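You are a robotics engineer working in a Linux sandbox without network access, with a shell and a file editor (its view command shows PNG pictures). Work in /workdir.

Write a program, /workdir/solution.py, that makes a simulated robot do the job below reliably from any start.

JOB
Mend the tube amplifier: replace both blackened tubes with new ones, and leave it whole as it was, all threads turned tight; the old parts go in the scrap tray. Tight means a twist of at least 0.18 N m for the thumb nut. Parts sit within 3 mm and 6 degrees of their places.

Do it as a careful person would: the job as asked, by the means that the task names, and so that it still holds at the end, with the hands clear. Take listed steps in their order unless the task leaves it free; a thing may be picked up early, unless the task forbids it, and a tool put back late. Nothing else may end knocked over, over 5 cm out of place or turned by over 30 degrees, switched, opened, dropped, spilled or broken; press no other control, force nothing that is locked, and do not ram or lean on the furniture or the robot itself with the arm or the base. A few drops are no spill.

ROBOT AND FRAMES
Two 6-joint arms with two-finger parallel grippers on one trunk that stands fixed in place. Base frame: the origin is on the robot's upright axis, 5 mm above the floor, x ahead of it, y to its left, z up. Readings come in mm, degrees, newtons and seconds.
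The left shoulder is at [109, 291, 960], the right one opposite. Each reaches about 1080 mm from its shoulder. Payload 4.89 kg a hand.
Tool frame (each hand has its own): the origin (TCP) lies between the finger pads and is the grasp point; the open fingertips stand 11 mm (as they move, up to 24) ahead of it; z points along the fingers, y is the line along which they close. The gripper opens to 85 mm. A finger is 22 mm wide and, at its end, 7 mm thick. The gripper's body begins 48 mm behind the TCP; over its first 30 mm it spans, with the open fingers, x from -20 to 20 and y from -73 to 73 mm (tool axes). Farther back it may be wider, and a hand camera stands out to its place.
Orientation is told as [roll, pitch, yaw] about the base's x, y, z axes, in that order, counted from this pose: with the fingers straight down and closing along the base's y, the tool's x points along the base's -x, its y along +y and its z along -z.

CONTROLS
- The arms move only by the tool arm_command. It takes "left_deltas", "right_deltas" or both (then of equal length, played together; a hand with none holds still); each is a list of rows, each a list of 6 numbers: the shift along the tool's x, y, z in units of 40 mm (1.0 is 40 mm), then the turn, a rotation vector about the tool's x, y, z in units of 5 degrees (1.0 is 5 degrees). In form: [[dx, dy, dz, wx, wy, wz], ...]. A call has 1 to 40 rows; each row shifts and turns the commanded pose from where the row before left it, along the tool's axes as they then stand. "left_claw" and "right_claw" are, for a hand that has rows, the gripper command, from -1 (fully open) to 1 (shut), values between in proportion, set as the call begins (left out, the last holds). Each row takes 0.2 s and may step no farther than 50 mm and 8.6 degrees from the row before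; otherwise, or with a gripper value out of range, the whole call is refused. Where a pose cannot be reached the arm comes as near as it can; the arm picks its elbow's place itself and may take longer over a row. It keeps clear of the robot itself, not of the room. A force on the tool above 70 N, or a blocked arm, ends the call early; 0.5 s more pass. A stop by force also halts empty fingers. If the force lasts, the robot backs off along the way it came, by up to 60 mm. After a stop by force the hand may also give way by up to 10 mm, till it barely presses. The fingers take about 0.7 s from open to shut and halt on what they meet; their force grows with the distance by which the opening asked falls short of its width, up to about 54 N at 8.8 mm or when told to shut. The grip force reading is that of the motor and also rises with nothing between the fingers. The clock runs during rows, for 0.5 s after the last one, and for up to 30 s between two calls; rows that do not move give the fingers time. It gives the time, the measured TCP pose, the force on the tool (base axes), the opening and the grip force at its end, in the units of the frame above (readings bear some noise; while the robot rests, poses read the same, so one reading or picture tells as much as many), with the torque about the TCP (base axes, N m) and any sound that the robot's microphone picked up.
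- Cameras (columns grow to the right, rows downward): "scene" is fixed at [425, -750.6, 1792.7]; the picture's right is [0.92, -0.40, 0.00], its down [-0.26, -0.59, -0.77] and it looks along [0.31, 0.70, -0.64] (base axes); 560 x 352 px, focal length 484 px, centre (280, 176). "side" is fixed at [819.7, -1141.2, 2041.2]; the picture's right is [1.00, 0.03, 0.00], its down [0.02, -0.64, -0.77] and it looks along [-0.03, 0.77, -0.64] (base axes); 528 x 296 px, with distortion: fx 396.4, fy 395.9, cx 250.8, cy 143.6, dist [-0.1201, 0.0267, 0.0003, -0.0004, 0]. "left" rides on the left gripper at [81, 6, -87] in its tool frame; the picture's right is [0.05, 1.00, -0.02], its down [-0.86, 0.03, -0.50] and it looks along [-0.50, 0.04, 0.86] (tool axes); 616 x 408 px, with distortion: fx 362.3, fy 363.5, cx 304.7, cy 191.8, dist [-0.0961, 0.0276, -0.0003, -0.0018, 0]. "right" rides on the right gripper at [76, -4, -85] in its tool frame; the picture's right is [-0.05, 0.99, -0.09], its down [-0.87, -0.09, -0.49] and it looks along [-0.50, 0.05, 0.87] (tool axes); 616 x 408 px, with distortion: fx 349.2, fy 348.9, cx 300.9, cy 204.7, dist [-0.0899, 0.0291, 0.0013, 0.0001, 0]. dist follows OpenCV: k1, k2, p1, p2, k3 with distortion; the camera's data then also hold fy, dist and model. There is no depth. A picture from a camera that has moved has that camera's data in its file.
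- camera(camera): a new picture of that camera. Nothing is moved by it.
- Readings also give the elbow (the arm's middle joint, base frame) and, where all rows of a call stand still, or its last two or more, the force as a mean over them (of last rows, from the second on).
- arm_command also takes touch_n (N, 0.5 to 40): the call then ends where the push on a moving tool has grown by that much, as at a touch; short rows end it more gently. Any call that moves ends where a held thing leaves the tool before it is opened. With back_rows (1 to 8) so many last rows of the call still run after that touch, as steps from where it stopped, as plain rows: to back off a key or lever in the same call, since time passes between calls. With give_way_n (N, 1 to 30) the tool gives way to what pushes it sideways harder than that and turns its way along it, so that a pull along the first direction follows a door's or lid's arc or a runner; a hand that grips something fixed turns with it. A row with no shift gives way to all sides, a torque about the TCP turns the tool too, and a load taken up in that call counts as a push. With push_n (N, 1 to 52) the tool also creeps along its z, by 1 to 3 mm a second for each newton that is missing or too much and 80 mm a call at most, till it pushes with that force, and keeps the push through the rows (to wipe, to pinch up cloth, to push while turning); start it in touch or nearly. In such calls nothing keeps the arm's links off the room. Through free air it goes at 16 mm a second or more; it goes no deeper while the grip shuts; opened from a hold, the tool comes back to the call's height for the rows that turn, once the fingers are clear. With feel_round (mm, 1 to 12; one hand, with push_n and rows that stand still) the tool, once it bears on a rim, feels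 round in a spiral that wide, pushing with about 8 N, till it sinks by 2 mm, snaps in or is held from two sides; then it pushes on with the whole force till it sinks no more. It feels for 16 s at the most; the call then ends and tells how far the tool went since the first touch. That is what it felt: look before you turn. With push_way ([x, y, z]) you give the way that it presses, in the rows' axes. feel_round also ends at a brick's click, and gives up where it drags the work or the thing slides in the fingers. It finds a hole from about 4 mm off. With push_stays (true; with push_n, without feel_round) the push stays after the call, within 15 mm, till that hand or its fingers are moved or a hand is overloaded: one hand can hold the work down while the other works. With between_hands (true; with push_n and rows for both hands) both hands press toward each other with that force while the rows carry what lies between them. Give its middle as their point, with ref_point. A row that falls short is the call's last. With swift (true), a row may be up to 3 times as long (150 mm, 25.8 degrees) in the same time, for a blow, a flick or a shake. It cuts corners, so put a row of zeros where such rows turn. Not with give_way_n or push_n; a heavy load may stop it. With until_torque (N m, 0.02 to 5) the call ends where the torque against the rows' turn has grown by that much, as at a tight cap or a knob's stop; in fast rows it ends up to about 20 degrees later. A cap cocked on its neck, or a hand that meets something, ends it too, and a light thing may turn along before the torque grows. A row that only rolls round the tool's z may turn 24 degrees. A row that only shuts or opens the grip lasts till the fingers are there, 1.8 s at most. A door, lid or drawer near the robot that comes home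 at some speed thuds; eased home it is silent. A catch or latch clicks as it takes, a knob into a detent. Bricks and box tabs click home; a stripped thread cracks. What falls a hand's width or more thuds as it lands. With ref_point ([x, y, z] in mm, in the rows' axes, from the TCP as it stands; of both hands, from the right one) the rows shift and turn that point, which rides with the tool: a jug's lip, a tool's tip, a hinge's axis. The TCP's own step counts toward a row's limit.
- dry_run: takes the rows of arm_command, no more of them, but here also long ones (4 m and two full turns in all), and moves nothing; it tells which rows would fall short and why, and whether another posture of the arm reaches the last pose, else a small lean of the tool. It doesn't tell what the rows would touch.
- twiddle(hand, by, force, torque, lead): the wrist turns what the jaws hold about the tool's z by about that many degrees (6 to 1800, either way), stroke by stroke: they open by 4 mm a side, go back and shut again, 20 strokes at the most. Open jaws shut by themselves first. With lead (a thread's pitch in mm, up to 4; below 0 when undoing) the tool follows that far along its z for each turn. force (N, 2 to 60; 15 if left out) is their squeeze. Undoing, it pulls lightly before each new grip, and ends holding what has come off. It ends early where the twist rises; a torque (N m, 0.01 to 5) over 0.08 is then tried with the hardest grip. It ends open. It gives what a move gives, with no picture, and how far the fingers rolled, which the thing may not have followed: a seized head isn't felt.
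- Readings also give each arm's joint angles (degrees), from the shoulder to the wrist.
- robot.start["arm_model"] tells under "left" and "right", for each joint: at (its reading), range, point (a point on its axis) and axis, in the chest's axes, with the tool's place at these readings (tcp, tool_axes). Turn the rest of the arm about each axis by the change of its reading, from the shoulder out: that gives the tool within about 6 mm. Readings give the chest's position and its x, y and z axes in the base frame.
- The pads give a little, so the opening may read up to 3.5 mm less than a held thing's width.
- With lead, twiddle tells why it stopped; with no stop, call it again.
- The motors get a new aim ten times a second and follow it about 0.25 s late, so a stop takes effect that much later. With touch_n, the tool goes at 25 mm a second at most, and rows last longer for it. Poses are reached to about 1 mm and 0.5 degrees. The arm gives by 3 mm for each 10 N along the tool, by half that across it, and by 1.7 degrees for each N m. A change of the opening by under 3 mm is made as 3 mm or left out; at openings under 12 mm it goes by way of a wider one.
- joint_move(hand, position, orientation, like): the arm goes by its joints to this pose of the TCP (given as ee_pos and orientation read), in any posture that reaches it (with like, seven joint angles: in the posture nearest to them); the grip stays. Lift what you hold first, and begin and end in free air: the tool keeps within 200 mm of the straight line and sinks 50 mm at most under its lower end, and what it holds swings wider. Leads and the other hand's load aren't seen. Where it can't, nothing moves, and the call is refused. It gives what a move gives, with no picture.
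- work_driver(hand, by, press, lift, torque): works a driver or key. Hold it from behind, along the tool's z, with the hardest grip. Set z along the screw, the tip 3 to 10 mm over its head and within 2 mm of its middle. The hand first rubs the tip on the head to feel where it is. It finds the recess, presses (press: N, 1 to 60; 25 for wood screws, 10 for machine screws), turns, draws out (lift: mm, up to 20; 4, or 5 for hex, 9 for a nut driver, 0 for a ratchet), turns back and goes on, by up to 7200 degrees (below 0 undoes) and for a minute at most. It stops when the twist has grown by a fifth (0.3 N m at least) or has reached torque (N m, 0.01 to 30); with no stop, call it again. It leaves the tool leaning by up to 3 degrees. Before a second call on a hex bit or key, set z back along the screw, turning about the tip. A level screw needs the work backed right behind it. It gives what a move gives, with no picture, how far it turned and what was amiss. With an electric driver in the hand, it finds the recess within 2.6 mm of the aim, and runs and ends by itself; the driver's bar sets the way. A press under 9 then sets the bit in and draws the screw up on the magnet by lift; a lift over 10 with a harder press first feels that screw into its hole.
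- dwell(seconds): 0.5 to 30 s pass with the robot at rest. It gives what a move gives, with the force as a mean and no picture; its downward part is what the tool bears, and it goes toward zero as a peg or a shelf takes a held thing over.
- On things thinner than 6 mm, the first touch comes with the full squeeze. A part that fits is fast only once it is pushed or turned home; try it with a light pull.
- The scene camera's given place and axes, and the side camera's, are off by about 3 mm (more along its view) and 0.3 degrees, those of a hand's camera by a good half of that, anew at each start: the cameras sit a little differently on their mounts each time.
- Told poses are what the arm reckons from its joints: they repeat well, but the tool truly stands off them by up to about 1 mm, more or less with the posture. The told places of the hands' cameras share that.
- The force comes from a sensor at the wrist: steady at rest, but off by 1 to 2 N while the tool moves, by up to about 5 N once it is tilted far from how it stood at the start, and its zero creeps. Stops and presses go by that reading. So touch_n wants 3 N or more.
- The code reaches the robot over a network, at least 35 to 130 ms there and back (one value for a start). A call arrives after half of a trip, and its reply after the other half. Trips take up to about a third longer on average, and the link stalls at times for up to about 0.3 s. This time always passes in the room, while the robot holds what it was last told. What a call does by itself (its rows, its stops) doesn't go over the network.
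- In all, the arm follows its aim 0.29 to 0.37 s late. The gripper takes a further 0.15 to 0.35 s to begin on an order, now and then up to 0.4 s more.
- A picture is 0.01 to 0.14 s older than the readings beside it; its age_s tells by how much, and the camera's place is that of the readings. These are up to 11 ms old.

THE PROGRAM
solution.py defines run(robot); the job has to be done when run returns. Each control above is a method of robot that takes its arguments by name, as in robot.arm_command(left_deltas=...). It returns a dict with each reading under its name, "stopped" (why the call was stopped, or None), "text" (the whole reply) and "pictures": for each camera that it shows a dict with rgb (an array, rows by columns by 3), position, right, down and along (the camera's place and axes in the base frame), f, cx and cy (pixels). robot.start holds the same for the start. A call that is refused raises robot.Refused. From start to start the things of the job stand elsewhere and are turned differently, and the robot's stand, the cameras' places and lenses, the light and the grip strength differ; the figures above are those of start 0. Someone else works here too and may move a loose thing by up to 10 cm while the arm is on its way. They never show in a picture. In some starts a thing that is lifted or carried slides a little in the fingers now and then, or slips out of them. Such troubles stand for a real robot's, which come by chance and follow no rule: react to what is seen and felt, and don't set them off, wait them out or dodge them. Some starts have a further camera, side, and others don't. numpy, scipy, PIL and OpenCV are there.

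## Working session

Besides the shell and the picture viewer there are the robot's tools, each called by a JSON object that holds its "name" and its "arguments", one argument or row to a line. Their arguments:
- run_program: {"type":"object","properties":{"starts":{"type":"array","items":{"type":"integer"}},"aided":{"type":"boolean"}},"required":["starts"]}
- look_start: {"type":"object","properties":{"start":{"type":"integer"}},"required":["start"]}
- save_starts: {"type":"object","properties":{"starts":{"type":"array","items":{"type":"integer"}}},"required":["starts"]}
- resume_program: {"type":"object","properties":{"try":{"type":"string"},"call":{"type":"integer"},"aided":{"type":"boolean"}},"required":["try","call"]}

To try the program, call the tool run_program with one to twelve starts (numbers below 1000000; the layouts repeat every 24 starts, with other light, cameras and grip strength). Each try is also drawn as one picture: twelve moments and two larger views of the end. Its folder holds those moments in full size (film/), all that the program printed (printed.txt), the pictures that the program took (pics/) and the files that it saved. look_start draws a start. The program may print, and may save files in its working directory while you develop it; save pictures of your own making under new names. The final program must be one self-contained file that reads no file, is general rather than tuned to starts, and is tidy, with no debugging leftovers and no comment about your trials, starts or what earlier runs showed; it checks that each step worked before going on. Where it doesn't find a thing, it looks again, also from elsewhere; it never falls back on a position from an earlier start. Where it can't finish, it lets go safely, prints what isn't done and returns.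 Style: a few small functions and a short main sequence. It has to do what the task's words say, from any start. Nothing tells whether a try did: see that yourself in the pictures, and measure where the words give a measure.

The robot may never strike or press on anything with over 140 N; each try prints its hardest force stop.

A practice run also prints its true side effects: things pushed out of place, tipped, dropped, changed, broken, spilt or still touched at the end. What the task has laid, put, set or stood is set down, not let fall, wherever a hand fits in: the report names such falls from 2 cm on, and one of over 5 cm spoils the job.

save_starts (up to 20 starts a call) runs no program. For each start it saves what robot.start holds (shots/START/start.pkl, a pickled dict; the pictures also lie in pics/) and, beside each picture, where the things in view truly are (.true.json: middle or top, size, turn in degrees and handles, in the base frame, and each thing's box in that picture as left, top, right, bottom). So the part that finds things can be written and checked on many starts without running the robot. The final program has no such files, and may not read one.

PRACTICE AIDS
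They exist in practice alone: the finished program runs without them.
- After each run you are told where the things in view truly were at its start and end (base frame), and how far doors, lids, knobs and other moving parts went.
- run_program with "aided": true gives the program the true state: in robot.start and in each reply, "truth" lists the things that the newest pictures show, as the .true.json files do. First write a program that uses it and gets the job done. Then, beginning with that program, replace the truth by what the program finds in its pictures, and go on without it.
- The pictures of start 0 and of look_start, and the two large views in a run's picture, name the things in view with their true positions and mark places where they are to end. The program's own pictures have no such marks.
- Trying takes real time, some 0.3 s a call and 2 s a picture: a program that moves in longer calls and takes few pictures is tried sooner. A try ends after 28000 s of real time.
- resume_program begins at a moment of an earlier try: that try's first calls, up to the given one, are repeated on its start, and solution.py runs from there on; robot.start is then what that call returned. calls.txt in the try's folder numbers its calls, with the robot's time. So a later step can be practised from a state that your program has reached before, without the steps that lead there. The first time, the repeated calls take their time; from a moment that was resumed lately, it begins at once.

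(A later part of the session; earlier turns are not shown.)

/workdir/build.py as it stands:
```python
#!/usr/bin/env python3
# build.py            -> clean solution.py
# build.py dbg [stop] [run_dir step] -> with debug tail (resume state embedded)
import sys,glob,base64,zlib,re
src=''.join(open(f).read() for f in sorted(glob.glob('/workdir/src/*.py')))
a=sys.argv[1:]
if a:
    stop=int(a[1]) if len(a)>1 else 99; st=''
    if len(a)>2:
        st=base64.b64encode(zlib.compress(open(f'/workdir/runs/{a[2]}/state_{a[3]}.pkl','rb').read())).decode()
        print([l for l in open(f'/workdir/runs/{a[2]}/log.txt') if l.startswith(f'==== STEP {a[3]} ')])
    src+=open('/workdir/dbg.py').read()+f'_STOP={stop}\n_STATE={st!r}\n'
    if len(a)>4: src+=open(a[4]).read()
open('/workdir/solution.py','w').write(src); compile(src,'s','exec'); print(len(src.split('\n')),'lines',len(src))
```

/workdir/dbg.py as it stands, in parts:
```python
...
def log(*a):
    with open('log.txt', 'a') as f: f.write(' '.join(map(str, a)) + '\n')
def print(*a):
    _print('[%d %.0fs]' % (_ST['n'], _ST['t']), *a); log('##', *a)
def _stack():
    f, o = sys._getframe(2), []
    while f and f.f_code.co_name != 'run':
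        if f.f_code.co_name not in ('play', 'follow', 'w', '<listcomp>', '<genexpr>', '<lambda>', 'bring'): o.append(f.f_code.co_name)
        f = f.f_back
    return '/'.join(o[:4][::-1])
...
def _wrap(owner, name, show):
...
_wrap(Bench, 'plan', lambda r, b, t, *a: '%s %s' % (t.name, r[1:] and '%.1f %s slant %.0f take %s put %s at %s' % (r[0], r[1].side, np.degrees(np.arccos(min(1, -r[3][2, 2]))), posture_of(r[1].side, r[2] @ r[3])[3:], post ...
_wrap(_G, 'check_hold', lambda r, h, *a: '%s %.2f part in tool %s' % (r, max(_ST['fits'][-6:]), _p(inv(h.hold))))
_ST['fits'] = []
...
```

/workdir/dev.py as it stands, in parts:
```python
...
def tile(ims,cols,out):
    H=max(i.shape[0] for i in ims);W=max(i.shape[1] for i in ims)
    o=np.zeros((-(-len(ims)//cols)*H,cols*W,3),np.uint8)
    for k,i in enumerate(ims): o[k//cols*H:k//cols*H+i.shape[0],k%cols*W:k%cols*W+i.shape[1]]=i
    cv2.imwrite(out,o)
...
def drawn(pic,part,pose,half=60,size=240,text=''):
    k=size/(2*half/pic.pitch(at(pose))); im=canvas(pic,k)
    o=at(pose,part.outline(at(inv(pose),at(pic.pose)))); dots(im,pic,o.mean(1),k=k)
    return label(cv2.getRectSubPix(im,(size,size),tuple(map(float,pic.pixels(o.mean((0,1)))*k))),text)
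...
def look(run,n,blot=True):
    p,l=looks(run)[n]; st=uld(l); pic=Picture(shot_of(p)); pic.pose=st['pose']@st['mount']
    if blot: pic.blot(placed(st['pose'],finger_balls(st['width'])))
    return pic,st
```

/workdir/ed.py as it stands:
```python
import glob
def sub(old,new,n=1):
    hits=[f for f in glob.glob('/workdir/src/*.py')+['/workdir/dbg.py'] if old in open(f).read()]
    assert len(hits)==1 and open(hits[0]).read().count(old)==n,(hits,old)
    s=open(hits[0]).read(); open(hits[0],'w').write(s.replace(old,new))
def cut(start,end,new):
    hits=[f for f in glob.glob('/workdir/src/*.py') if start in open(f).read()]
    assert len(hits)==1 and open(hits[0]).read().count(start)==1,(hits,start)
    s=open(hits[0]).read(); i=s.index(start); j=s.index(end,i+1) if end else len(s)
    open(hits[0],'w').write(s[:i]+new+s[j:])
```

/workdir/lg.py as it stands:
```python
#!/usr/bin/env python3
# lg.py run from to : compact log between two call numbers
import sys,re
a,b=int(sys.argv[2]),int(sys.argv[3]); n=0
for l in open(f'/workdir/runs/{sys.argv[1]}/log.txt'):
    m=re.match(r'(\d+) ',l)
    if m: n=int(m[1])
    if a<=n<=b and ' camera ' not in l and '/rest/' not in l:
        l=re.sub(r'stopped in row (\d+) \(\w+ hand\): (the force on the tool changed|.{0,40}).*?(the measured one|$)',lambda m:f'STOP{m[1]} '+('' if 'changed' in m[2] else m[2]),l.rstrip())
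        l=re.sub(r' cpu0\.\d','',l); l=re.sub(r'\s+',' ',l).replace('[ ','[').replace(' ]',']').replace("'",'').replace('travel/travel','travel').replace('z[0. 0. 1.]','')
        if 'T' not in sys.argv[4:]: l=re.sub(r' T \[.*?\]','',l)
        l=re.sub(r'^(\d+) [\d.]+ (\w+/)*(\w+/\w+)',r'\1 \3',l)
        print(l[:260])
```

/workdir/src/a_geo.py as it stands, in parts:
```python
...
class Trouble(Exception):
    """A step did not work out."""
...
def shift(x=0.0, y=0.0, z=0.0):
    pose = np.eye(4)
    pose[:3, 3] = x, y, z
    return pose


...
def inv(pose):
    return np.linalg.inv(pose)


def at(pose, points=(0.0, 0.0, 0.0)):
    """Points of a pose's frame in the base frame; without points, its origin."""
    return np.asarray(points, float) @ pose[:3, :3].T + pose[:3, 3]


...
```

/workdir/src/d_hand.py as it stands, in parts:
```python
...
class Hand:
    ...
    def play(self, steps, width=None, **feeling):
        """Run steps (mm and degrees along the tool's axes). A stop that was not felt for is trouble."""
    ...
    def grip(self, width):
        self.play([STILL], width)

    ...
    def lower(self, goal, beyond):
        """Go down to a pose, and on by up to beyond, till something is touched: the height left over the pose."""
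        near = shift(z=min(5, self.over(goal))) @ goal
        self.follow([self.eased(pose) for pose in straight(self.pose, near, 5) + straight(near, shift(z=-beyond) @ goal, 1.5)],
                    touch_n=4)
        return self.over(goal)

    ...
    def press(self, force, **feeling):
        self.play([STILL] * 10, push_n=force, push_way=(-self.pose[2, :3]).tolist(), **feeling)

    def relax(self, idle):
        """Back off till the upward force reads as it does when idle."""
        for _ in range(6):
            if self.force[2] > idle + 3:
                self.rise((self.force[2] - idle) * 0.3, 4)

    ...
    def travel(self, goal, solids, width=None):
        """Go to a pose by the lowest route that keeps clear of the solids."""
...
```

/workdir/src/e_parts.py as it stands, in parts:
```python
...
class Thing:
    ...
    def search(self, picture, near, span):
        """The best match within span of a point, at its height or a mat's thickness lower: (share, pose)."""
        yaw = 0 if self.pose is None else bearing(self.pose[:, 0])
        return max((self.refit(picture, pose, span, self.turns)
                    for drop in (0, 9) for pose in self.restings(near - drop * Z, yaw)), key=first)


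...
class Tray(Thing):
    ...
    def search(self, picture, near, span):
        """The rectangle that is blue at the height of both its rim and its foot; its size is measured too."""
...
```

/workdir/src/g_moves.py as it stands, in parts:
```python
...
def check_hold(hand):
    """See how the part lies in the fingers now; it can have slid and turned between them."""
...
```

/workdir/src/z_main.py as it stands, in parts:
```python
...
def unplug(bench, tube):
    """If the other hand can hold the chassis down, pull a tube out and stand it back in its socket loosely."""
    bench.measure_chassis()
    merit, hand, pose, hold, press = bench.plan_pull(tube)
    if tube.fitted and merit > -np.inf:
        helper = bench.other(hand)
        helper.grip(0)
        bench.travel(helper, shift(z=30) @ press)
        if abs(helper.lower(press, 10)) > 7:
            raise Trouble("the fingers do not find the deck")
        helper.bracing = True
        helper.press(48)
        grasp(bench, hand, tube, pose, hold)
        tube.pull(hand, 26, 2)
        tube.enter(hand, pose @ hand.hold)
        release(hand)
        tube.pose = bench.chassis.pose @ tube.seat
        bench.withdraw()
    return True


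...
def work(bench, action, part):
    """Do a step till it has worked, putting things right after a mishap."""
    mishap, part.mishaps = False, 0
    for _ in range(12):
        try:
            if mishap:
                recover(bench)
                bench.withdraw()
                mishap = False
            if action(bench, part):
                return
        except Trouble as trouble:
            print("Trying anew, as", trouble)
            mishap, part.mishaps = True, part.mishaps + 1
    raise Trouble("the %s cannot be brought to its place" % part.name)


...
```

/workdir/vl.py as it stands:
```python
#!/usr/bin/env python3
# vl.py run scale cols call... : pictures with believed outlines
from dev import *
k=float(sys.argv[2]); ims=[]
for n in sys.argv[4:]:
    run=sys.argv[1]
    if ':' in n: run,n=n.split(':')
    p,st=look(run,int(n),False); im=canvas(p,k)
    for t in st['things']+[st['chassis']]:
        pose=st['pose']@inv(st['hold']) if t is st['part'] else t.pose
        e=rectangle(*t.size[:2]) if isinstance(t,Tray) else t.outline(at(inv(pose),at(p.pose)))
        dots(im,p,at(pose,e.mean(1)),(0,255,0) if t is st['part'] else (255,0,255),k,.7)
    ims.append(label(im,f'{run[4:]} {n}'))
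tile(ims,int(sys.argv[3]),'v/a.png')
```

```bash
cd /workdir && python - <<'E'
from ed import *
sub("""    for _ in range(12):
        try:
            if mishap:""","""    for tries in range(12):
        part.tries = tries
        try:
            if mishap:""")
sub("_wrap(_G, 'check_hold'","_wrap(Bench, 'plan_pull', lambda r, b, t: '%.1f' % r[0])\n_wrap(_G, 'check_hold'")
E
./build.py dbg 8
```

```text
1547 lines 74878
```

{"name": "run_program", "arguments": {
  "starts": [40,39],
  "aided": true
}}

```text
start 40: the program ran to its end; ended at 578 s after 247 calls; force stops 0; side effects: none; picture: runs/026_start40/film.png
truly, at the start (base frame, mm): tube cage middle [848.0, 155.0, 864.0], turned -93.0 degrees; red-based tube middle [875.0, 1.0, 774.0], turned 141.0 degrees; red-based tube middle [878.0, -94.0, 774.0], turned -112.0 degrees; thumb nut middle [851.0, 216.0, 924.0], turned -93.0 degrees; thumb nut middle [844.0, 93.0, 924.0], turned -93.0 degrees; blackened tube middle [849.0, 182.0, 856.0], turned -93.0 degrees; blackened tube middle [846.0, 128.0, 856.0], turned -93.0 degrees; scrap tray top [722.0, -39.0, 762.0], turned 51.0 degrees; scrap tray middle [722.0, -39.0, 773.0], turned 51.0 degrees
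truly, at the end (base frame, mm): tube cage middle [872.0, 611.0, 803.0], turned -3.0 degrees; red-based tube middle [877.0, 4.0, 774.0], turned 63.0 degrees; red-based tube middle [881.0, -94.0, 774.0], turned -32.0 degrees; thumb nut middle [802.0, 468.0, 765.0], turned -161.0 degrees; thumb nut middle [875.0, 449.0, 765.0], turned -114.0 degrees; blackened tube middle [735.0, -16.0, 778.0], turned 54.0 degrees; blackened tube middle [705.0, -61.0, 778.0], turned -120.0 degrees; scrap tray top [723.0, -39.0, 762.0], turned 51.0 degrees; teal band t-shirt middle [680.0, -430.0, 781.0], its own corners (two of the hem, then the upper outer ends) [[601.0, -419.0, 751.0], [674.0, -425.0, 751.0], [709.0, -536.0, 751.0], [641.0, -344.0, 751.0]], the middle of its top edge [757.0, -469.0, 755.0], 20% lying open
[246 574s] done to step 7

start 39: the program ran to its end; ended at 583 s after 251 calls; force stops 0; side effects: none; picture: runs/026_start39/film.png
truly, at the start (base frame, mm): tube cage middle [888.0, 360.0, 859.0], turned -115.0 degrees; red-based tube middle [977.0, 254.0, 769.0], turned 163.0 degrees; red-based tube middle [921.0, 64.0, 769.0], turned 108.0 degrees; thumb nut middle [914.0, 416.0, 920.0], turned -174.0 degrees; thumb nut middle [861.0, 304.0, 919.0], turned -115.0 degrees; blackened tube middle [899.0, 384.0, 851.0], turned -115.0 degrees; blackened tube middle [876.0, 336.0, 851.0], turned -115.0 degrees; scrap tray top [765.0, 36.0, 755.0], turned 43.0 degrees
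truly, at the end (base frame, mm): tube cage middle [983.0, 779.0, 798.0], turned 155.0 degrees; red-based tube middle [979.0, 256.0, 769.0], turned 163.0 degrees; red-based tube middle [924.0, 66.0, 769.0], turned 108.0 degrees; thumb nut middle [951.0, 637.0, 760.0], turned 110.0 degrees; thumb nut middle [879.0, 656.0, 760.0], turned 133.0 degrees; blackened tube middle [768.0, 33.0, 770.0], turned -47.0 degrees; blackened tube middle [791.0, 9.0, 768.0], turned -43.0 degrees; scrap tray top [769.0, 36.0, 755.0], turned 42.0 degrees
[250 580s] done to step 7
```

```bash
cd /workdir && for r in 40 39; do echo == $r; ./lg.py 026_start$r 120 260 | grep -E "unplug|pull|enter|press|STEP|##|plan bl|refit bl|spot bl" | grep -v settle | cut -c1-150; done
```

```text
== 40
==== STEP 3 park retainer bar call 129 t 296.3
==== STEP 4 unplug blackened tube call 143 t 322.9
 plan_pull -7.7 cpu1.3
152 press/call r 10 {push_n: 48} -> [803.1 116.9 835.5] [-0.7 -47.1 56.7] F [-8.9 -4.8 47.2] w 0.0 g 68.6
==== STEP 5 scrap blackened tube call 167 t 387.5
 plan blackened tube -6.1 right slant 60 take [26.6 -56. -58.8] put [-20.8 -22.1 44.8] at [689.1 -44.8 777.5] y141.0 z[0.78 -0.63 0.]
 refit blackened tube 0.81 [846.6 130.3 833.] y1.0 z[-0. 0.03 1.]
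 plan blackened tube -6.1 right slant 60 take [26.6 -56. -58.8] put [-20.8 -22.1 44.8] at [689.1 -44.8 777.5] y141.0 z[0.78 -0.63 0.]
 refit blackened tube 0.97 [686.9 -47.1 778.7] y124.8 z[0.78 -0.63 0.02]
==== STEP 6 unplug blackened tube call 192 t 440.7
 plan_pull -8.8
202 press/call r 10 {push_n: 48} -> [800.3 178.5 835.1] [0.1 -47.3 18.6] F [-8. -8.2 47.4] w 0.0 g 75.8
==== STEP 7 scrap blackened tube call 218 t 512.8
 spot blackened tube 0.91 [690.1 -47.1 772.4] y-39.2 z[0.77 -0.63 -0.01] cpu1.7
 plan blackened tube -6.6 left slant 30 take [3.9 29.8 82.1] put [45.9 -16. 165.1] at [753.8 -32.3 778.] y-39.5 z[-0.76 0.62 0.21]
 refit blackened tube 0.88 [851.6 185.1 831.5] y-3.0 z[-0. -0.01 1.]
 plan blackened tube -6.6 left slant 30 take [3.9 29.8 82.1] put [45.9 -16. 165.1] at [753.8 -32.3 778.] y-39.5 z[-0.76 0.62 0.21]
 refit blackened tube 0.88 [752.3 -28.7 777.5] y-40.2 z[-0.77 0.63 0.08]
## done to step 7
== 39
==== STEP 2 park cage call 120 t 279.9
==== STEP 3 park retainer bar call 137 t 317.1
==== STEP 4 unplug blackened tube call 151 t 345.0
 plan_pull -8.8
160 press/call r 10 {push_n: 48} -> [828.1 310.9 829.5] [-0.3 -46.8 64.7] F [-14.7 -13.7 49.1] w 0.0 g 24.9
==== STEP 5 scrap blackened tube call 177 t 415.3
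 plan blackened tube -5.2 left slant 60 take [22.4 57.3 63.9] put [-19.4 -23.3 48.4] at [743.3 28.8 775.5] y-137.5 z[0.74 0.68 0.]
 refit blackened tube 0.73 [878.6 338.3 828.] y-19.2 z[0. 0.03 1.]
 plan blackened tube -5.2 left slant 60 take [22.4 57.3 63.9] put [-19.4 -23.3 48.4] at [743.3 28.8 775.5] y-137.5 z[0.74 0.68 0.]
 refit blackened tube 0.88 [746.5 25.8 771.] y25.5 z[0.73 0.68 -0.]
==== STEP 6 unplug blackened tube call 201 t 461.6
 plan_pull -15.7
210 press/call r 10 {push_n: 48} -> [814.3 351. 828.1] [38.8 46.4 -86.8] F [-15. -15.5 48.5] w 0.0 g 24.1
==== STEP 7 scrap blackened tube call 227 t 531.4
 spot blackened tube 0.71 [776.3 -4.9 760.6] y-138.4 z[0.75 0.66 0.02] cpu1.5
 plan blackened tube -5.7 left slant 30 take [22.6 20.3 39.8] put [-36.2 -34. 37.4] at [743. 28.7 775.7] y-138.0 z[0.73 0.65 0.21]
 refit blackened tube 0.76 [902.4 387.2 829.9] y-17.3 z[0.02 0.03 1.]
 plan blackened tube -5.7 left slant 30 take [22.6 20.3 39.8] put [-36.2 -34. 37.4] at [743. 28.7 775.7] y-138.0 z[0.73 0.65 0.21]
 refit blackened tube 0.74 [754.2 18.5 769.9] y-133.6 z[0.72 0.69 0.13]
## done to step 7
```

View /workdir/runs/026_start39/film.png

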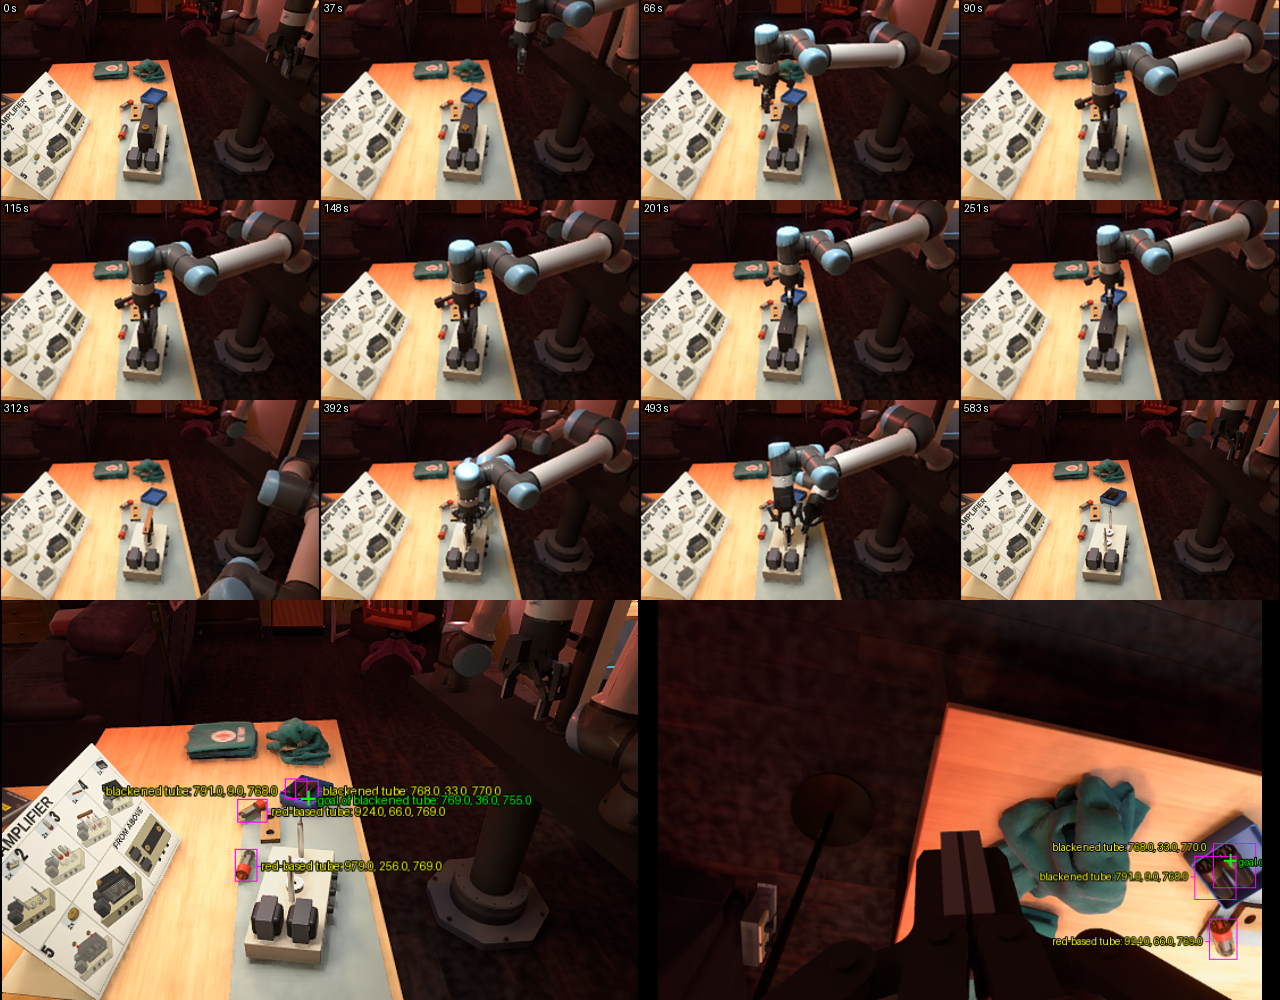

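```bash
cd /workdir && sed -i "s/'<lambda>', 'bring')/'<lambda>', 'bring', 'call')/" dbg.py && ./lg.py 026_start40 149 167 | cut -c1-150; ./lg.py 026_start39 209 227 | cut -c1-150 | grep -E "rise|move|lower"; grep measure_chassis runs/026_start39/log.txt | grep -v -E "^[0-9]" | cut -c1-70
```

```text
150 travel/call r 22 -> [803.9 116.8 864.8] [0.2 -45. 56.] F [0. -0.9 0.1] w 0.0 g 69.0
151 lower/call r 17 {touch_n: 4} -> [803.4 117.2 835.9] [0.2 -45. 56.] F [0.5 -0.7 1.1] w 0.0 g 68.5 STOP12 
152 press/call r 10 {push_n: 48} -> [803.1 116.9 835.5] [-0.7 -47.1 56.7] F [-8.9 -4.8 47.2] w 0.0 g 68.6
153 travel/call l 18 W37.6 -> [846.9 134.2 909.8] [-0.3 -19.8 -102.9] F [0.8 -0.2 0.] w 37.2 g 0.1
154 lower/call l 11 {touch_n: 4} -> [847. 132.8 874.8] [0.3 -20. -103.1] F [0.8 -1.1 -0.8] w 37.2 g 0.1
155 move/call l 2 -> [847. 132.8 874.9] [0.3 -20. -103.1] F [1. -1.1 -0.8] w 37.2 g 0.1
156 move/call l 2 -> [846.6 133.5 875.2] [-0.3 -20.2 -102.9] F [1.3 -0.2 -0.9] w 37.2 g 0.1
157 grip/call l 1 W22.6 -> [847.9 133.2 875.7] [-0.1 -20.1 -103.] F [4.9 0. -0.8] w 29.2 g 69.6
158 grip/call l 1 W14.6 -> [847.9 133.3 875.7] [0. -20.1 -103.] F [8. -1.6 -0.7] w 29.2 g 87.7
159 move/call l 14 -> [846.6 133.4 901.7] [-0.5 -19.9 -102.9] F [1.1 0.7 -1.3] w 29.2 g 87.4 pop
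160 lower/call l 6 {touch_n: 4} -> [847.8 132.9 892.6] [0.1 -20. -103.1] F [0.7 0.2 -0.4] w 29.2 g 87.8
161 lower/call l 10 {touch_n: 4} -> [848.8 133.6 876.7] [-0.3 -20.5 -103.] F [-1.1 0.5 1.9] w 29.2 g 87.2 STOP9 
162 grip/call l 1 W36.6 -> [847.9 132.7 877.] [-0.1 -20.5 -103.] F [0.8 -0.7 -1.3] w 36.4 g 0.2
163 move/call l 4 -> [847.4 132.8 916.2] [-0.1 -20.5 -103.] F [1.3 0.2 -0.1] w 36.4 g 0.0
164 move/call l 3 -> [850.9 145.2 949.7] [-0.1 -20.5 -103.] F [0.8 0.4 -0.8] w 36.4 g 0.0
166 move/call r 10 -> [804.8 118.2 873.9] [-0.8 -47.2 57.] F [0.1 -1.8 0.1] w 0.0 g 68.2
==== STEP 5 scrap blackened tube call 167 t 387.5
209 lower/call r 16 {touch_n: 4} -> [812.9 349.5 828.6] [35.9 45.1 -88.9] F [0.5 -0.6 1.4] w 0.0 g 24.8 STOP14 
212 lower/call l 11 {touch_n: 4} -> [899.9 381.6 873.6] [0. -19.9 84.9] F [0.5 1.5 -0.3] w 37.1 g 0.1
213 move/call l 2 -> [900.3 381.6 872.2] [-0.2 -20.3 84.6] F [0.1 1.9 -0.4] w 37.1 g 0.1
214 move/call l 2 -> [899.3 381.9 872.9] [0.3 -19.9 84.4] F [-0.2 2. -0.5] w 37.1 g 0.0
215 move/call l 2 -> [900.3 381.9 873.8] [-0.3 -19.9 85.2] F [0.3 1.7 -0.5] w 37.1 g 0.1
218 move/call l 14 -> [900.7 382.8 899.4] [0. -20.1 85.1] F [0. 1.6 -1.4] w 29.7 g 40.5 pop
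219 lower/call l 6 {touch_n: 4} -> [901.1 381.7 890.8] [-0.6 -20. 85.3] F [0.2 1.7 -0.5] w 29.7 g 40.9
220 lower/call l 11 {touch_n: 4} -> [901.9 382.1 874.6] [-0.3 -19.9 85.2] F [-2.5 1.1 2.9] w 29.7 g 40.4 STOP9 
221 move/call l 2 -> [900.7 381.6 875.7] [-0.4 -20. 85.3] F [1.5 2.5 -0.4] w 29.7 g 40.1
223 move/call l 4 -> [900.4 381.4 915.5] [-0.4 -20. 85.3] F [0.3 1.7 -0.2] w 36.8 g 0.1
224 move/call l 3 -> [899.9 369.7 948.6] [-0.4 -20. 85.3] F [0.8 1.7 -0.6] w 36.8 g 0.1
226 move/call r 10 -> [816. 352.1 866.5] [39.7 47. -86.1] F [0.9 -0.5 0.6] w 0.0 g 24.1
    measure_chassis [887.2 360.1 806.9] y-25.3 z[0. 0. 1.] cpu1.9
    measure_chassis [888.8 361.6 806.9] y-25.2 z[0. 0. 1.] cpu1.1
    measure_chassis [888.9 361.6 807.1] y-25.2 z[0. 0. 1.] cpu0.9
    measure_chassis [890.2 362.8 807. ] y-25.3 z[0. 0. 1.] cpu1.0
```

```bash
cd /workdir && python - <<'E'
from ed import *
sub("""        helper.grip(0)
        bench.travel(helper, shift(z=30) @ press)
        if abs(helper.lower(press, 10)) > 7:
            raise Trouble("the fingers do not find the deck")
        helper.bracing = True
        helper.press(48)
""","""        helper.grip(0)
        bench.travel(helper, shift(z=30) @ press)
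        helper.brace(press)
""")
sub('''    def relax(self, idle):''','''    def brace(self, pose):
        """Come down on the deck at a pose and stay pressed on it, without pushing it sideways."""
        if abs(self.lower(pose, 10)) > 7:
            raise Trouble("the fingers do not find the deck")
        self.bracing, idle = True, self.force
        self.press(48)
        self.play([np.r_[0.2 * (self.force - idle)[:2] @ self.pose[:2, :3], 0, 0, 0]])

    def relax(self, idle):''')
E
./build.py dbg
```

```text
1552 lines 75140
```

{"name": "run_program", "arguments": {
  "starts": [35,13,25,41,42,43],
  "aided": true
}}

```text
start 35: the program ran to its end; ended at 1254 s after 666 calls; force stops 0; side effects: none; picture: runs/027_start35/film.png
truly, at the start (base frame, mm): tube cage middle [873.0, 80.0, 846.0], turned -94.0 degrees; red-based tube middle [838.0, -93.0, 789.0], turned -13.0 degrees; red-based tube middle [842.0, -217.0, 754.0], turned 175.0 degrees; thumb nut middle [877.0, 138.0, 903.0], turned 77.0 degrees; thumb nut middle [870.0, 23.0, 903.0], turned 143.0 degrees; blackened tube middle [875.0, 105.0, 839.0], turned -94.0 degrees; scrap tray top [751.0, -98.0, 752.0], turned 80.0 degrees; scrap tray middle [751.0, -98.0, 763.0], turned 80.0 degrees
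truly, at the end (base frame, mm): tube cage middle [874.0, 81.0, 846.0], turned -94.0 degrees; red-based tube middle [872.0, 55.0, 839.0], turned -103.0 degrees; red-based tube middle [876.0, 105.0, 839.0], turned -152.0 degrees; thumb nut middle [878.0, 138.0, 902.0], turned -103.0 degrees; thumb nut middle [870.0, 23.0, 902.0], turned -11.0 degrees; blackened tube middle [754.0, -79.0, 766.0], turned 71.0 degrees; blackened tube middle [746.0, -124.0, 766.0], turned 75.0 degrees; scrap tray top [752.0, -97.0, 752.0], turned 80.0 degrees
[665 1250s] done to step 13

start 13: the program ran to its end; ended at 1171 s after 595 calls; force stops 0; side effects: none; picture: runs/027_start13/film.png
truly, at the start (base frame, mm): tube cage middle [509.0, 738.0, 840.0], turned -45.0 degrees; red-based tube middle [580.0, 632.0, 755.0], turned 159.0 degrees; red-based tube middle [741.0, 718.0, 747.0], turned -99.0 degrees; thumb nut middle [469.0, 779.0, 896.0], turned 120.0 degrees; thumb nut middle [550.0, 697.0, 896.0], turned -45.0 degrees; blackened tube middle [492.0, 756.0, 832.0], turned -45.0 degrees; blackened tube middle [527.0, 720.0, 832.0], turned -45.0 degrees; scrap tray top [614.0, 511.0, 745.0], turned -125.0 degrees; amplifier chassis middle [479.0, 761.0, 821.0], turned -45.0 degrees; scrap tray middle [614.0, 511.0, 757.0], turned -125.0 degrees
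truly, at the end (base frame, mm): tube cage middle [509.0, 737.0, 840.0], turned -46.0 degrees; red-based tube middle [491.0, 755.0, 832.0], turned 144.0 degrees; red-based tube middle [526.0, 719.0, 832.0], turned 35.0 degrees; thumb nut middle [469.0, 779.0, 896.0], turned 163.0 degrees; thumb nut middle [549.0, 696.0, 896.0], turned 112.0 degrees; blackened tube middle [597.0, 525.0, 760.0], turned -26.0 degrees; blackened tube middle [636.0, 499.0, 760.0], turned -21.0 degrees; scrap tray top [614.0, 512.0, 745.0], turned -125.0 degrees; scrap tray middle [614.0, 512.0, 757.0], turned -125.0 degrees
[594 1167s] done to step 13

start 25: the program ran to its end; ended at 1478 s after 806 calls; force stops 0; side effects: none; picture: runs/027_start25/film.png
truly, at the start (base frame, mm): tube cage middle [771.0, 392.0, 846.0], turned -102.0 degrees; red-based tube middle [891.0, 344.0, 761.0], turned -103.0 degrees; red-based tube middle [884.0, 18.0, 753.0], turned 99.0 degrees; thumb nut middle [784.0, 449.0, 905.0], turned -57.0 degrees; thumb nut middle [758.0, 335.0, 905.0], turned -27.0 degrees; blackened tube middle [776.0, 417.0, 839.0], turned -102.0 degrees; blackened tube middle [765.0, 367.0, 839.0], turned -102.0 degrees; scrap tray top [713.0, 212.0, 750.0], turned -103.0 degrees
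truly, at the end (base frame, mm): tube cage middle [772.0, 392.0, 846.0], turned -103.0 degrees; red-based tube middle [778.0, 416.0, 839.0], turned 86.0 degrees; red-based tube middle [767.0, 366.0, 839.0], turned -130.0 degrees; thumb nut middle [785.0, 448.0, 903.0], turned 173.0 degrees; thumb nut middle [760.0, 334.0, 903.0], turned -73.0 degrees; blackened tube middle [708.0, 180.0, 765.0], turned 82.0 degrees; blackened tube middle [721.0, 241.0, 765.0], turned 71.0 degrees; scrap tray top [714.0, 211.0, 750.0], turned -103.0 degrees
[283 658s] Trying anew, as the tube does not go into its socket
[805 1475s] done to step 13

start 41: the simulator could not run this start; take another

start 42: the program ran to its end; ended at 1290 s after 667 calls; force stops 0; side effects: none; picture: runs/027_start42/film.png
truly, at the start (base frame, mm): tube cage middle [814.0, 118.0, 856.0], turned -110.0 degrees; red-based tube middle [928.0, -66.0, 767.0], turned -118.0 degrees; red-based tube middle [831.0, -199.0, 763.0], turned -151.0 degrees; thumb nut middle [833.0, 172.0, 912.0], turned -110.0 degrees; thumb nut middle [795.0, 63.0, 913.0], turned 144.0 degrees; blackened tube middle [822.0, 141.0, 849.0], turned -110.0 degrees; blackened tube middle [806.0, 94.0, 849.0], turned -110.0 degrees; scrap tray top [723.0, -29.0, 761.0], turned 83.0 degrees
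truly, at the end (base frame, mm): tube cage middle [814.0, 118.0, 856.0], turned -111.0 degrees; red-based tube middle [806.0, 94.0, 849.0], turned 43.0 degrees; red-based tube middle [823.0, 141.0, 849.0], turned -121.0 degrees; thumb nut middle [834.0, 172.0, 912.0], turned -114.0 degrees; thumb nut middle [795.0, 63.0, 912.0], turned 174.0 degrees; blackened tube middle [751.0, -26.0, 776.0], turned 55.0 degrees; blackened tube middle [702.0, -22.0, 776.0], turned -12.0 degrees; scrap tray top [726.0, -29.0, 761.0], turned 83.0 degrees; teal band t-shirt middle [673.0, -439.0, 781.0], its own corners (two of the hem, then the upper outer ends) [[595.0, -426.0, 750.0], [667.0, -433.0, 750.0], [700.0, -545.0, 750.0], [636.0, -352.0, 750.0]], the middle of its top edge [750.0, -478.0, 754.0], 20% lying open
[666 1286s] done to step 13

start 43: the program ran to its end; ended at 1196 s after 595 calls; force stops 0; side effects: none; picture: runs/027_start43/film.png
truly, at the start (base frame, mm): tube cage middle [739.0, 363.0, 842.0], turned -63.0 degrees; red-based tube middle [927.0, 263.0, 747.0], turned 104.0 degrees; red-based tube middle [845.0, -3.0, 748.0], turned -96.0 degrees; thumb nut middle [712.0, 415.0, 900.0], turned -63.0 degrees; thumb nut middle [766.0, 310.0, 901.0], turned 152.0 degrees; blackened tube middle [727.0, 385.0, 835.0], turned -63.0 degrees; blackened tube middle [750.0, 340.0, 835.0], turned -63.0 degrees; scrap tray top [733.0, 154.0, 746.0], turned 25.0 degrees; amplifier chassis middle [716.0, 394.0, 823.0], turned -63.0 degrees; repair board middle [715.0, 403.0, 744.0], turned -75.0 degrees
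truly, at the end (base frame, mm): tube cage middle [739.0, 363.0, 842.0], turned -64.0 degrees; red-based tube middle [750.0, 341.0, 835.0], turned -108.0 degrees; red-based tube middle [727.0, 386.0, 835.0], turned 48.0 degrees; thumb nut middle [712.0, 416.0, 900.0], turned -18.0 degrees; thumb nut middle [766.0, 311.0, 900.0], turned 5.0 degrees; blackened tube middle [760.0, 167.0, 760.0], turned -165.0 degrees; blackened tube middle [712.0, 144.0, 760.0], turned 16.0 degrees; scrap tray top [733.0, 155.0, 745.0], turned 25.0 degrees; amplifier chassis middle [716.0, 395.0, 823.0], turned -63.0 degrees
[372 808s] Trying anew, as the fingers have missed the cage
[594 1193s] done to step 13
```

```bash
cd /workdir && cat > tw.py <<'E'
import re,sys,glob
for f in sorted(glob.glob(f'/workdir/runs/{sys.argv[1]}*/log.txt')):
    o=[];cur=None
    for l in open(f):
        if 'STEP' in l and 'mount thumb' in l: cur=[]; o.append(cur)
        if 'tighten/spin' in l and 'regrip' not in l: cur[-1].append(float(re.search(r' T \[.*?, .*?, (.*?)\]',l)[1]))
        elif 'fasten/spin' in l: cur.append([])
    print(f.split('/')[-2],' || '.join(f"{len(c)} strokes, max {[max(s) for s in c[:-1] if s]} last{len(c[-1])} {c[-1][-7:]}" for c in o if c).replace('0.','.').replace(',',''))
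E
python tw.py 027; ./lg.py 027_start25 262 300 | cut -c1-160; ./lg.py 027_start43 364 382 | cut -c1-140
```

```text
027_start13 8 strokes max [.21 .15] last23 [.29 .4 .41 .34 .37 .48 .43] || 6 strokes max [] last30 [.21 .25 .25 .3 .38 .51 .55]
027_start25 9 strokes max [.04 .05] last18 [.01 .2 .23 .31 .36 .41 .45] || 10 strokes max [.01 .04 .02 .02] last26 [.35 .35 .41 .32 .4 .38 .43]
027_start35 8 strokes max [.03 .05 .33 .44] last9 [.15 .13 .03 .27 .4 .42 .42] || 6 strokes max [.02] last22 [.28 .34 .34 .32 .38 .39 .43]
027_start42 6 strokes max [.23] last30 [.37 .38 .35 .35 .4 .39 .41] || 6 strokes max [.08 .12] last25 [.3 .27 .32 .33 .39 .39 .4]
027_start43 7 strokes max [] last10 [.23 .25 .34 .33 .44 .45 .53] || 7 strokes max [.07] last29 [.34 .37 .31 .35 .41 .4 .42]
262 settle/move l 2 -> [889. 318. 769.2] [-12.2 35. -111.8] F [-0.2 1.5 -1.1] w 36.5 g 0.1
263 settle/move l 2 -> [889. 318.2 769.8] [-12.2 35. -111.8] F [-0.3 1.4 -1.1] w 36.5 g 0.1
264 grip/grip l 1 W21.2 -> [891.5 317. 769.9] [-11.2 35.2 -111.3] F [12.6 -2.7 -1.] w 27.5 g 43.7
265 rise/move l 5 -> [889.2 318.3 809.7] [-12.1 34.9 -111.7] F [0.1 1.4 -1.6] w 27.5 g 42.9
 take part in tool [31.7 -3.1 43.1] y1.5 z[-0.82 0. -0.58]
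266 put/travel l 23 -> [759. 413.7 962.2] [0.2 -55.1 18.5] F [-0.3 -0.8 -0.9] w 27.5 g 42.8
 check_hold True 0.66 part in tool [30.5 -1.3 44.4] y1.6 z[-0.81 0.02 -0.59]
268 put/move l 2 -> [759.5 410.7 961.2] [1.4 -54.2 17.] F [-0.8 -0.4 -1.2] w 27.5 g 42.9
269 enter/lower l 20 {touch_n: 4} -> [759.4 410.6 883.9] [2. -54.2 16.9] F [-0.3 -0.8 -0.8] w 27.5 g 42.4
270 settle/move l 2 -> [759.4 410.7 883.9] [2. -54.2 16.9] F [-0.5 -0.8 -0.8] w 27.5 g 42.8
271 settle/move l 2 -> [760.7 411.1 883.6] [1.2 -53.6 17.5] F [-0.5 -0.7 -0.9] w 27.5 g 43.0
272 settle/move l 2 -> [759.5 410.7 883.3] [2. -54.2 16.9] F [-0.8 -0.8 -0.7] w 27.5 g 42.5
273 enter/lower l 10 {touch_n: 4} -> [759.6 410.8 876.6] [1.7 -54.3 17.] F [-0.5 -1.1 0.4] w 27.5 g 42.5 STOP4 
274 enter/press l 10 {push_n: 10, feel_round: 4} -> [759.9 412.6 876.6] [1.4 -54.5 16.3] F [-1.3 -1.7 5.1] w 27.5 g 42.3
 TEXT left joints allow a turn about the tools z of: [180.0, -170.0] | the left tool went since the first touch: [0.4, 1.9, 0.0]
275 rise/move l 2 -> [759.8 412.6 876.6] [1.4 -54.6 17.] F [-0.9 -1. 3.7] w 27.5 g 42.5
276 rise/move l 2 -> [759.8 412.6 876.6] [1.5 -54.4 16.9] F [-0.7 -0.9 -0.6] w 27.5 g 43.0
277 rise/move l 9 {touch_n: 5} -> [759.7 412.7 881.9] [1.5 -54.4 16.9] F [-0.9 -1. -1.1] w 27.5 g 42.8
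278 enter/lower l 4 {touch_n: 4} -> [760. 410.8 883.6] [1.6 -53.9 17.3] F [-0.9 -0.6 -1.7] w 27.5 g 42.9
279 enter/lower l 10 {touch_n: 4} -> [759.9 410.6 876.5] [1.6 -54.2 17.3] F [-0.8 -1. 0.6] w 27.5 g 43.2 STOP4 
280 enter/press l 10 {push_n: 10, feel_round: 4} -> [758.6 411. 876.7] [1.4 -54.6 16.2] F [0.3 -2.1 7.6] w 27.5 g 42.6
 TEXT left joints allow a turn about the tools z of: [180.0, -170.0] | the left tool went since the first touch: [-1.4, 0.4, 0.0]
281 rise/move l 2 -> [758.5 411. 876.7] [1.5 -54.3 17.3] F [-0.1 -0.8 2.] w 27.5 g 43.1
282 rise/move l 2 -> [758.4 411. 876.8] [1.5 -54.1 17.3] F [-0.5 -1. -0.2] w 27.5 g 42.5
283 rise/move l 9 {touch_n: 5} -> [759.2 411.2 882.3] [1.5 -54.1 17.3] F [-0.9 -0.9 -1.1] w 27.5 g 42.7
## Trying anew, as the tube does not go into its socket
284 rise/move l 9 {touch_n: 5} -> [759.4 411.2 888.1] [1.5 -54.1 17.3] F [-0.6 -0.7 -1.] w 27.5 g 43.0
285 rise/move l 21 {touch_n: 9} -> [757.8 411.1 982.7] [1.5 -54.1 17.3] F [-0.4 -1.2 -1.3] w 27.5 g 42.8
286 put/travel l 24 -> [674.4 -29.3 816.6] [0.9 36. -102.9] F [0. 1. -1.] w 27.5 g 43.2
 check_hold True 0.69 part in tool [35.7 -0.1 36.1] y2.0 z[-0.88 0.01 -0.47]
288 put/move l 3 -> [676.3 -27.9 814.4] [1. 28.2 -103.1] F [-0.2 0.8 -1.5] w 27.5 g 43.4
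289 put/lower l 27 {touch_n: 4} -> [676. -28.2 768.6] [1.2 28.4 -102.5] F [0.1 0.5 0.2] w 27.5 g 43.7 STOP18 
290 release/grip l 1 W35.2 -> [676.1 -28.2 768.8] [1.3 28.2 -102.3] F [0.2 0.5 -0.3] w 35.1 g 0.1
291 rise/move l 4 -> [676.2 -27.5 808.1] [1.3 28.2 -102.3] F [-0.1 0.8 -1.3] w 35.1 g 0.1
292 release/move l 3 -> [671.8 -43.5 839.2] [1.3 28.2 -102.4] F [0. 0.6 -1.1] w 35.1 g 0.0
 refit new tube 0.80 [682.6 17.1 751.5] y116.4 z[-0.21 -0.98 0.]
295 view/travel l 11 W85.0 -> [769.8 416.9 985.6] [-0.1 -0.1 -67.3] F [0.2 -1.2 -0.4] w 85.3 g 0.0
297 view/travel l 15 W85.0 -> [761. 392.5 985.9] [0.1 -0.2 42.2] F [0.4 -1.1 -0.7] w 85.3 g 0.2
 refit chassis 0.91 [770.9 391.4 794.3] y-12.6 
 refit chassis 0.94 [771.8 391.3 794.1] y-12.6 
 measure_chassis [771.3 391.3 794.1] y-12.6  cpu1.2
 plan new tube -2.6 left slant 45 take [-23.2 39.5 -56.] put [-30.1 -35.2 -135.2] at [776.8 416.2 815.6] y77.4 
299 approach/travel l 20 W36.2 -> [669.1 -57. 828.7] [0.4 44.6 -101.6] F [0. 1.4 -1.1] w 36.5 g 0.2
 refit new tube 0.80 [682.4 17.2 751.] y81.5 z[-0.21 -0.98 0.03]
 plan new tube -2.5 left slant 45 take [-21.9 38.3 -57.1] put [-30.1 -35.2 -135.2] at [776.8 416.2 815.6] y77.4 
 refit chassis 0.80 [739.3 363.5 790.5] y27.4 
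 refit chassis 0.82 [739. 363.6 790.6] y27.4 
 measure_chassis [739.1 363.6 790.7] y27.4  cpu1.8
 plan cage -0.6 left slant 0 take [-0.1 0. -19.7] put [0. -0. -69.2] at [739.1 363.6 893.6] y27.4 
365 approach/travel l 15 W65.5 -> [582.8 783.2 910.7] [0. 0. 27.4] F [0.4 0.7 -0.2] w 65.1 g 0.0
 refit cage 0.92 [583.1 782.9 835.3] y117.2 
 plan cage -0.6 left slant 0 take [-0.1 0. -19.7] put [0. -0. -69.2] at [739.1 363.6 893.6] y27.4 
367 grasp/travel l 3 W65.5 -> [583. 781.4 870.2] [0. 0. 27.4] F [0.2 0.9 0.] w 65.1 g 0.1
368 grasp/lower l 11 {touch_n: 4} -> [583.3 783.1 836.1] [0. 0. 26.8] F [0.8 0.8 0.8] w 65.1 g 0.1
369 settle/move l 2 -> [583.3 783.1 835.2] [-0.3 0.4 27.4] F [0.6 0.2 0.2] w 65.1 g 0.0
370 settle/move l 2 -> [583.3 783.3 836.] [0.4 0.2 26.8] F [0.4 0.6 0.5] w 65.1 g 0.1
371 settle/move l 2 -> [582.7 782.3 835.1] [-0.1 0. 27.4] F [0.3 0.8 -0.2] w 65.1 g 0.0
372 grip/grip l 1 W46.5 -> [582.8 782.3 835.1] [0. 0. 27.4] F [0.2 0.7 0.] w 46.4 g 0.1
## Trying anew, as the fingers have missed the cage
373 recover/grip l 1 W50.4 -> [582.8 782.3 835.1] [0. 0. 27.4] F [0.4 0.8 -0.2] w 50.4 g 0.2
374 rise/move l 5 -> [582.2 782.8 880.4] [0. 0. 27.4] F [0.2 0.7 -0.4] w 50.4 g 0.0
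376 view/travel l 10 W85.0 -> [724.7 380. 982.3] [-0.1 0.1 -27.5] F [0.1 1.5 0.5] w 85.1 g 0.0
378 view/travel l 15 W85.0 -> [731.1 361.2 983.9] [0.2 0. 82.2] F [0.2 1.1 0.4] w 85.1 g 0.1
 refit chassis 0.79 [738.9 363.4 790.4] y27.4 
 refit chassis 0.82 [738.9 363.5 790.6] y27.4 
 measure_chassis [738.9 363.5 790.5] y27.4  cpu1.6
 plan cage -0.6 left slant 0 take [-0.1 0. -19.7] put [0. -0. -69.2] at [738.9 363.5 893.4] y27.4 
380 approach/travel l 15 W65.5 -> [581.3 781.8 909.2] [-0.3 0.2 27.3] F [-0.1 0.8 0.1] w 65.1 g 0.1
 refit cage 0.18 [588.2 801.4 835.3] y123.6 
382 view/travel l 5 W85.0 -> [545.1 765.3 1028.2] [-0.1 -0.1 27.3] F [0.1 0.6 -0.3] w 85.1 g 0.0
```

```bash
cd /workdir && grep -E " camera " runs/027_start25/log.txt | awk '$1>250 && $1<312' | cut -c1-40| tr '\n' ';'; grep -E "^27[34] |^2(79|80) " runs/027_start25/log.txt | cut -c1-30; grep -h -B1 -A0 -E "check_hold (True|False)" runs/027*/log.txt | grep -E "check_hold (T|F)" | awk '{print $3}' | sort | tr '\n' ' '; python vl.py 027_start25 1 2 258 267 287 $(grep -E "check_hold/look camera" runs/027_start25/log.txt | awk '$1>300{print $1; exit}')
```

```text
251 scrap/put/sight/look camera left;253 scrap/locate/view/look camera left;255 mount/measure_chassis/view/look came;257 mount/measure_chassis/view/look came;259 mount/approach/sight/look camera lef;267 mount/put/check_hold/look camera lef;287 recover/put/check_hold/look camera l;293 recover/put/sight/look camera left;296 mount/measure_chassis/view/look came;298 mount/measure_chassis/view/look came;300 mount/approach/sight/look camera lef;309 mount/put/check_hold/look camera lef;273 611.1 put/fasten/enter/low
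274 628.5 put/fasten/enter/pre
279 636.2 put/fasten/enter/low
280 653.6 put/fasten/enter/pre
0.30 0.34 0.66 0.69 0.74 0.75 0.76 0.77 0.79 0.79 0.82 0.84 0.85 0.85 0.85 0.86 0.87 0.87 0.87 0.87 0.87 0.88 0.88 0.88 0.89 0.90 0.90 0.90 0.91 0.91 0.91 0.91 0.92 0.92 0.92 0.93 0.94 0.94 0.94 0.95 0.96 0.96 0.96 0.97 0.97 0.98 0.98 0.98 0.98 0.98 0.98 0.99 0.99 0.99 0.99 1.00 1.00 1.00 1.00 1.00 1.00 1.00 1.00 1.00 1.00 1.00 Traceback (most recent call last):
  File "/workdir/vl.py", line 8, in <module>
    p,st=look(run,int(n),False); im=canvas(p,k)
         ~~~~^^^^^^^^^^^^^^^^^^
  File "/workdir/dev.py", line 42, in look
    p,l=looks(run)[n]; st=uld(l); pic=Picture(shot_of(p)); pic.pose=st['pose']@st['mount']
        ~~~~~~~~~~^^^
KeyError: 258
```

View /workdir/v/a.png

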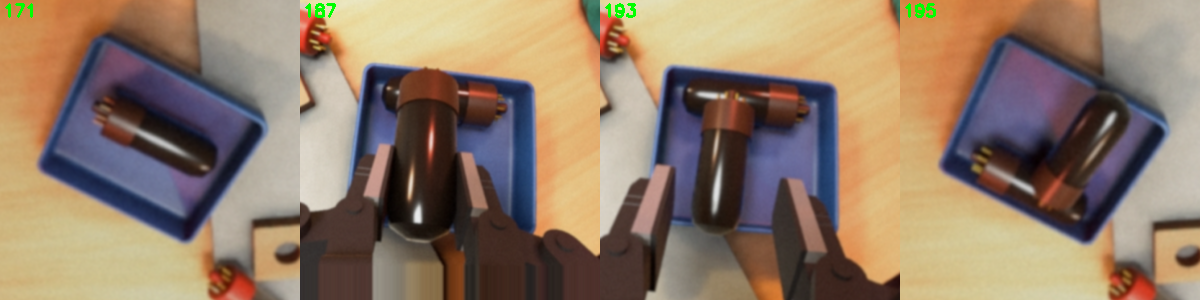

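```bash
cd /workdir && cat > vh.py <<'E'
# vh.py run:call ... : check_hold result drawn (green = fitted)
from dev import *
ims=[]
class H: pass
for a in sys.argv[1:]:
    run,n=a.split(':'); p,st=look(run,int(n)); h=H(); h.part,h.hold,h.mount=st['part'],st['hold'],st['mount']; h.look=lambda:p
    ok=check_hold(h); pose=inv(h.hold); q,_=look(run,int(n),False); q.pose=st['mount']
    ims.append(drawn(q,h.part,pose,60,380,f'{a[9:]} {ok}')); print(a,ok,at(pose),pose[:3,2])
tile(ims,3,'v/a.png')
E
python vh.py 027_start25:267 027_start25:287 027_start25:309; grep -B2 -E "check_hold False" runs/027*/log.txt | cut -c1-150
```

```text
027_start25:267 True [30.55 -1.26 44.37] [-0.81  0.02 -0.59]
027_start25:287 True [35.69 -0.15 36.11] [-0.88  0.01 -0.47]
027_start25:309 True [27.9  -0.14 43.03] [-0.71 -0.   -0.71]
runs/027_start25/log.txt-338 783.6 mount/put/travel/travel l 38   -> [679.3 -11.3 812.2] [-0.4 30.5 77. ] F [ 1.2 -2.5 -0.2] T [0.26, 0.14, -0.1] w 27
runs/027_start25/log.txt-339 mount/put/check_hold/look camera left
runs/027_start25/log.txt:    check_hold False 0.34 part in tool [-33.8  -0.3  -5.4] y-0.7 z[ 0.86 -0.    0.5 ] cpu0.3
--
runs/027_start42/log.txt-307 712.5 mount/put/travel/travel r 20   -> [ 634.7 -240.5  821.5] [ 0.2 30.2 40.2] F [ 0.1  0.  -0.8] T [0.01, 0.0, -0.01] w
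runs/027_start42/log.txt-308 mount/put/check_hold/look camera right
runs/027_start42/log.txt:    check_hold False 0.30 part in tool [-32.3   0.4  -6.9] y-0.0 z[ 0.86 -0.    0.5 ] cpu0.4
```

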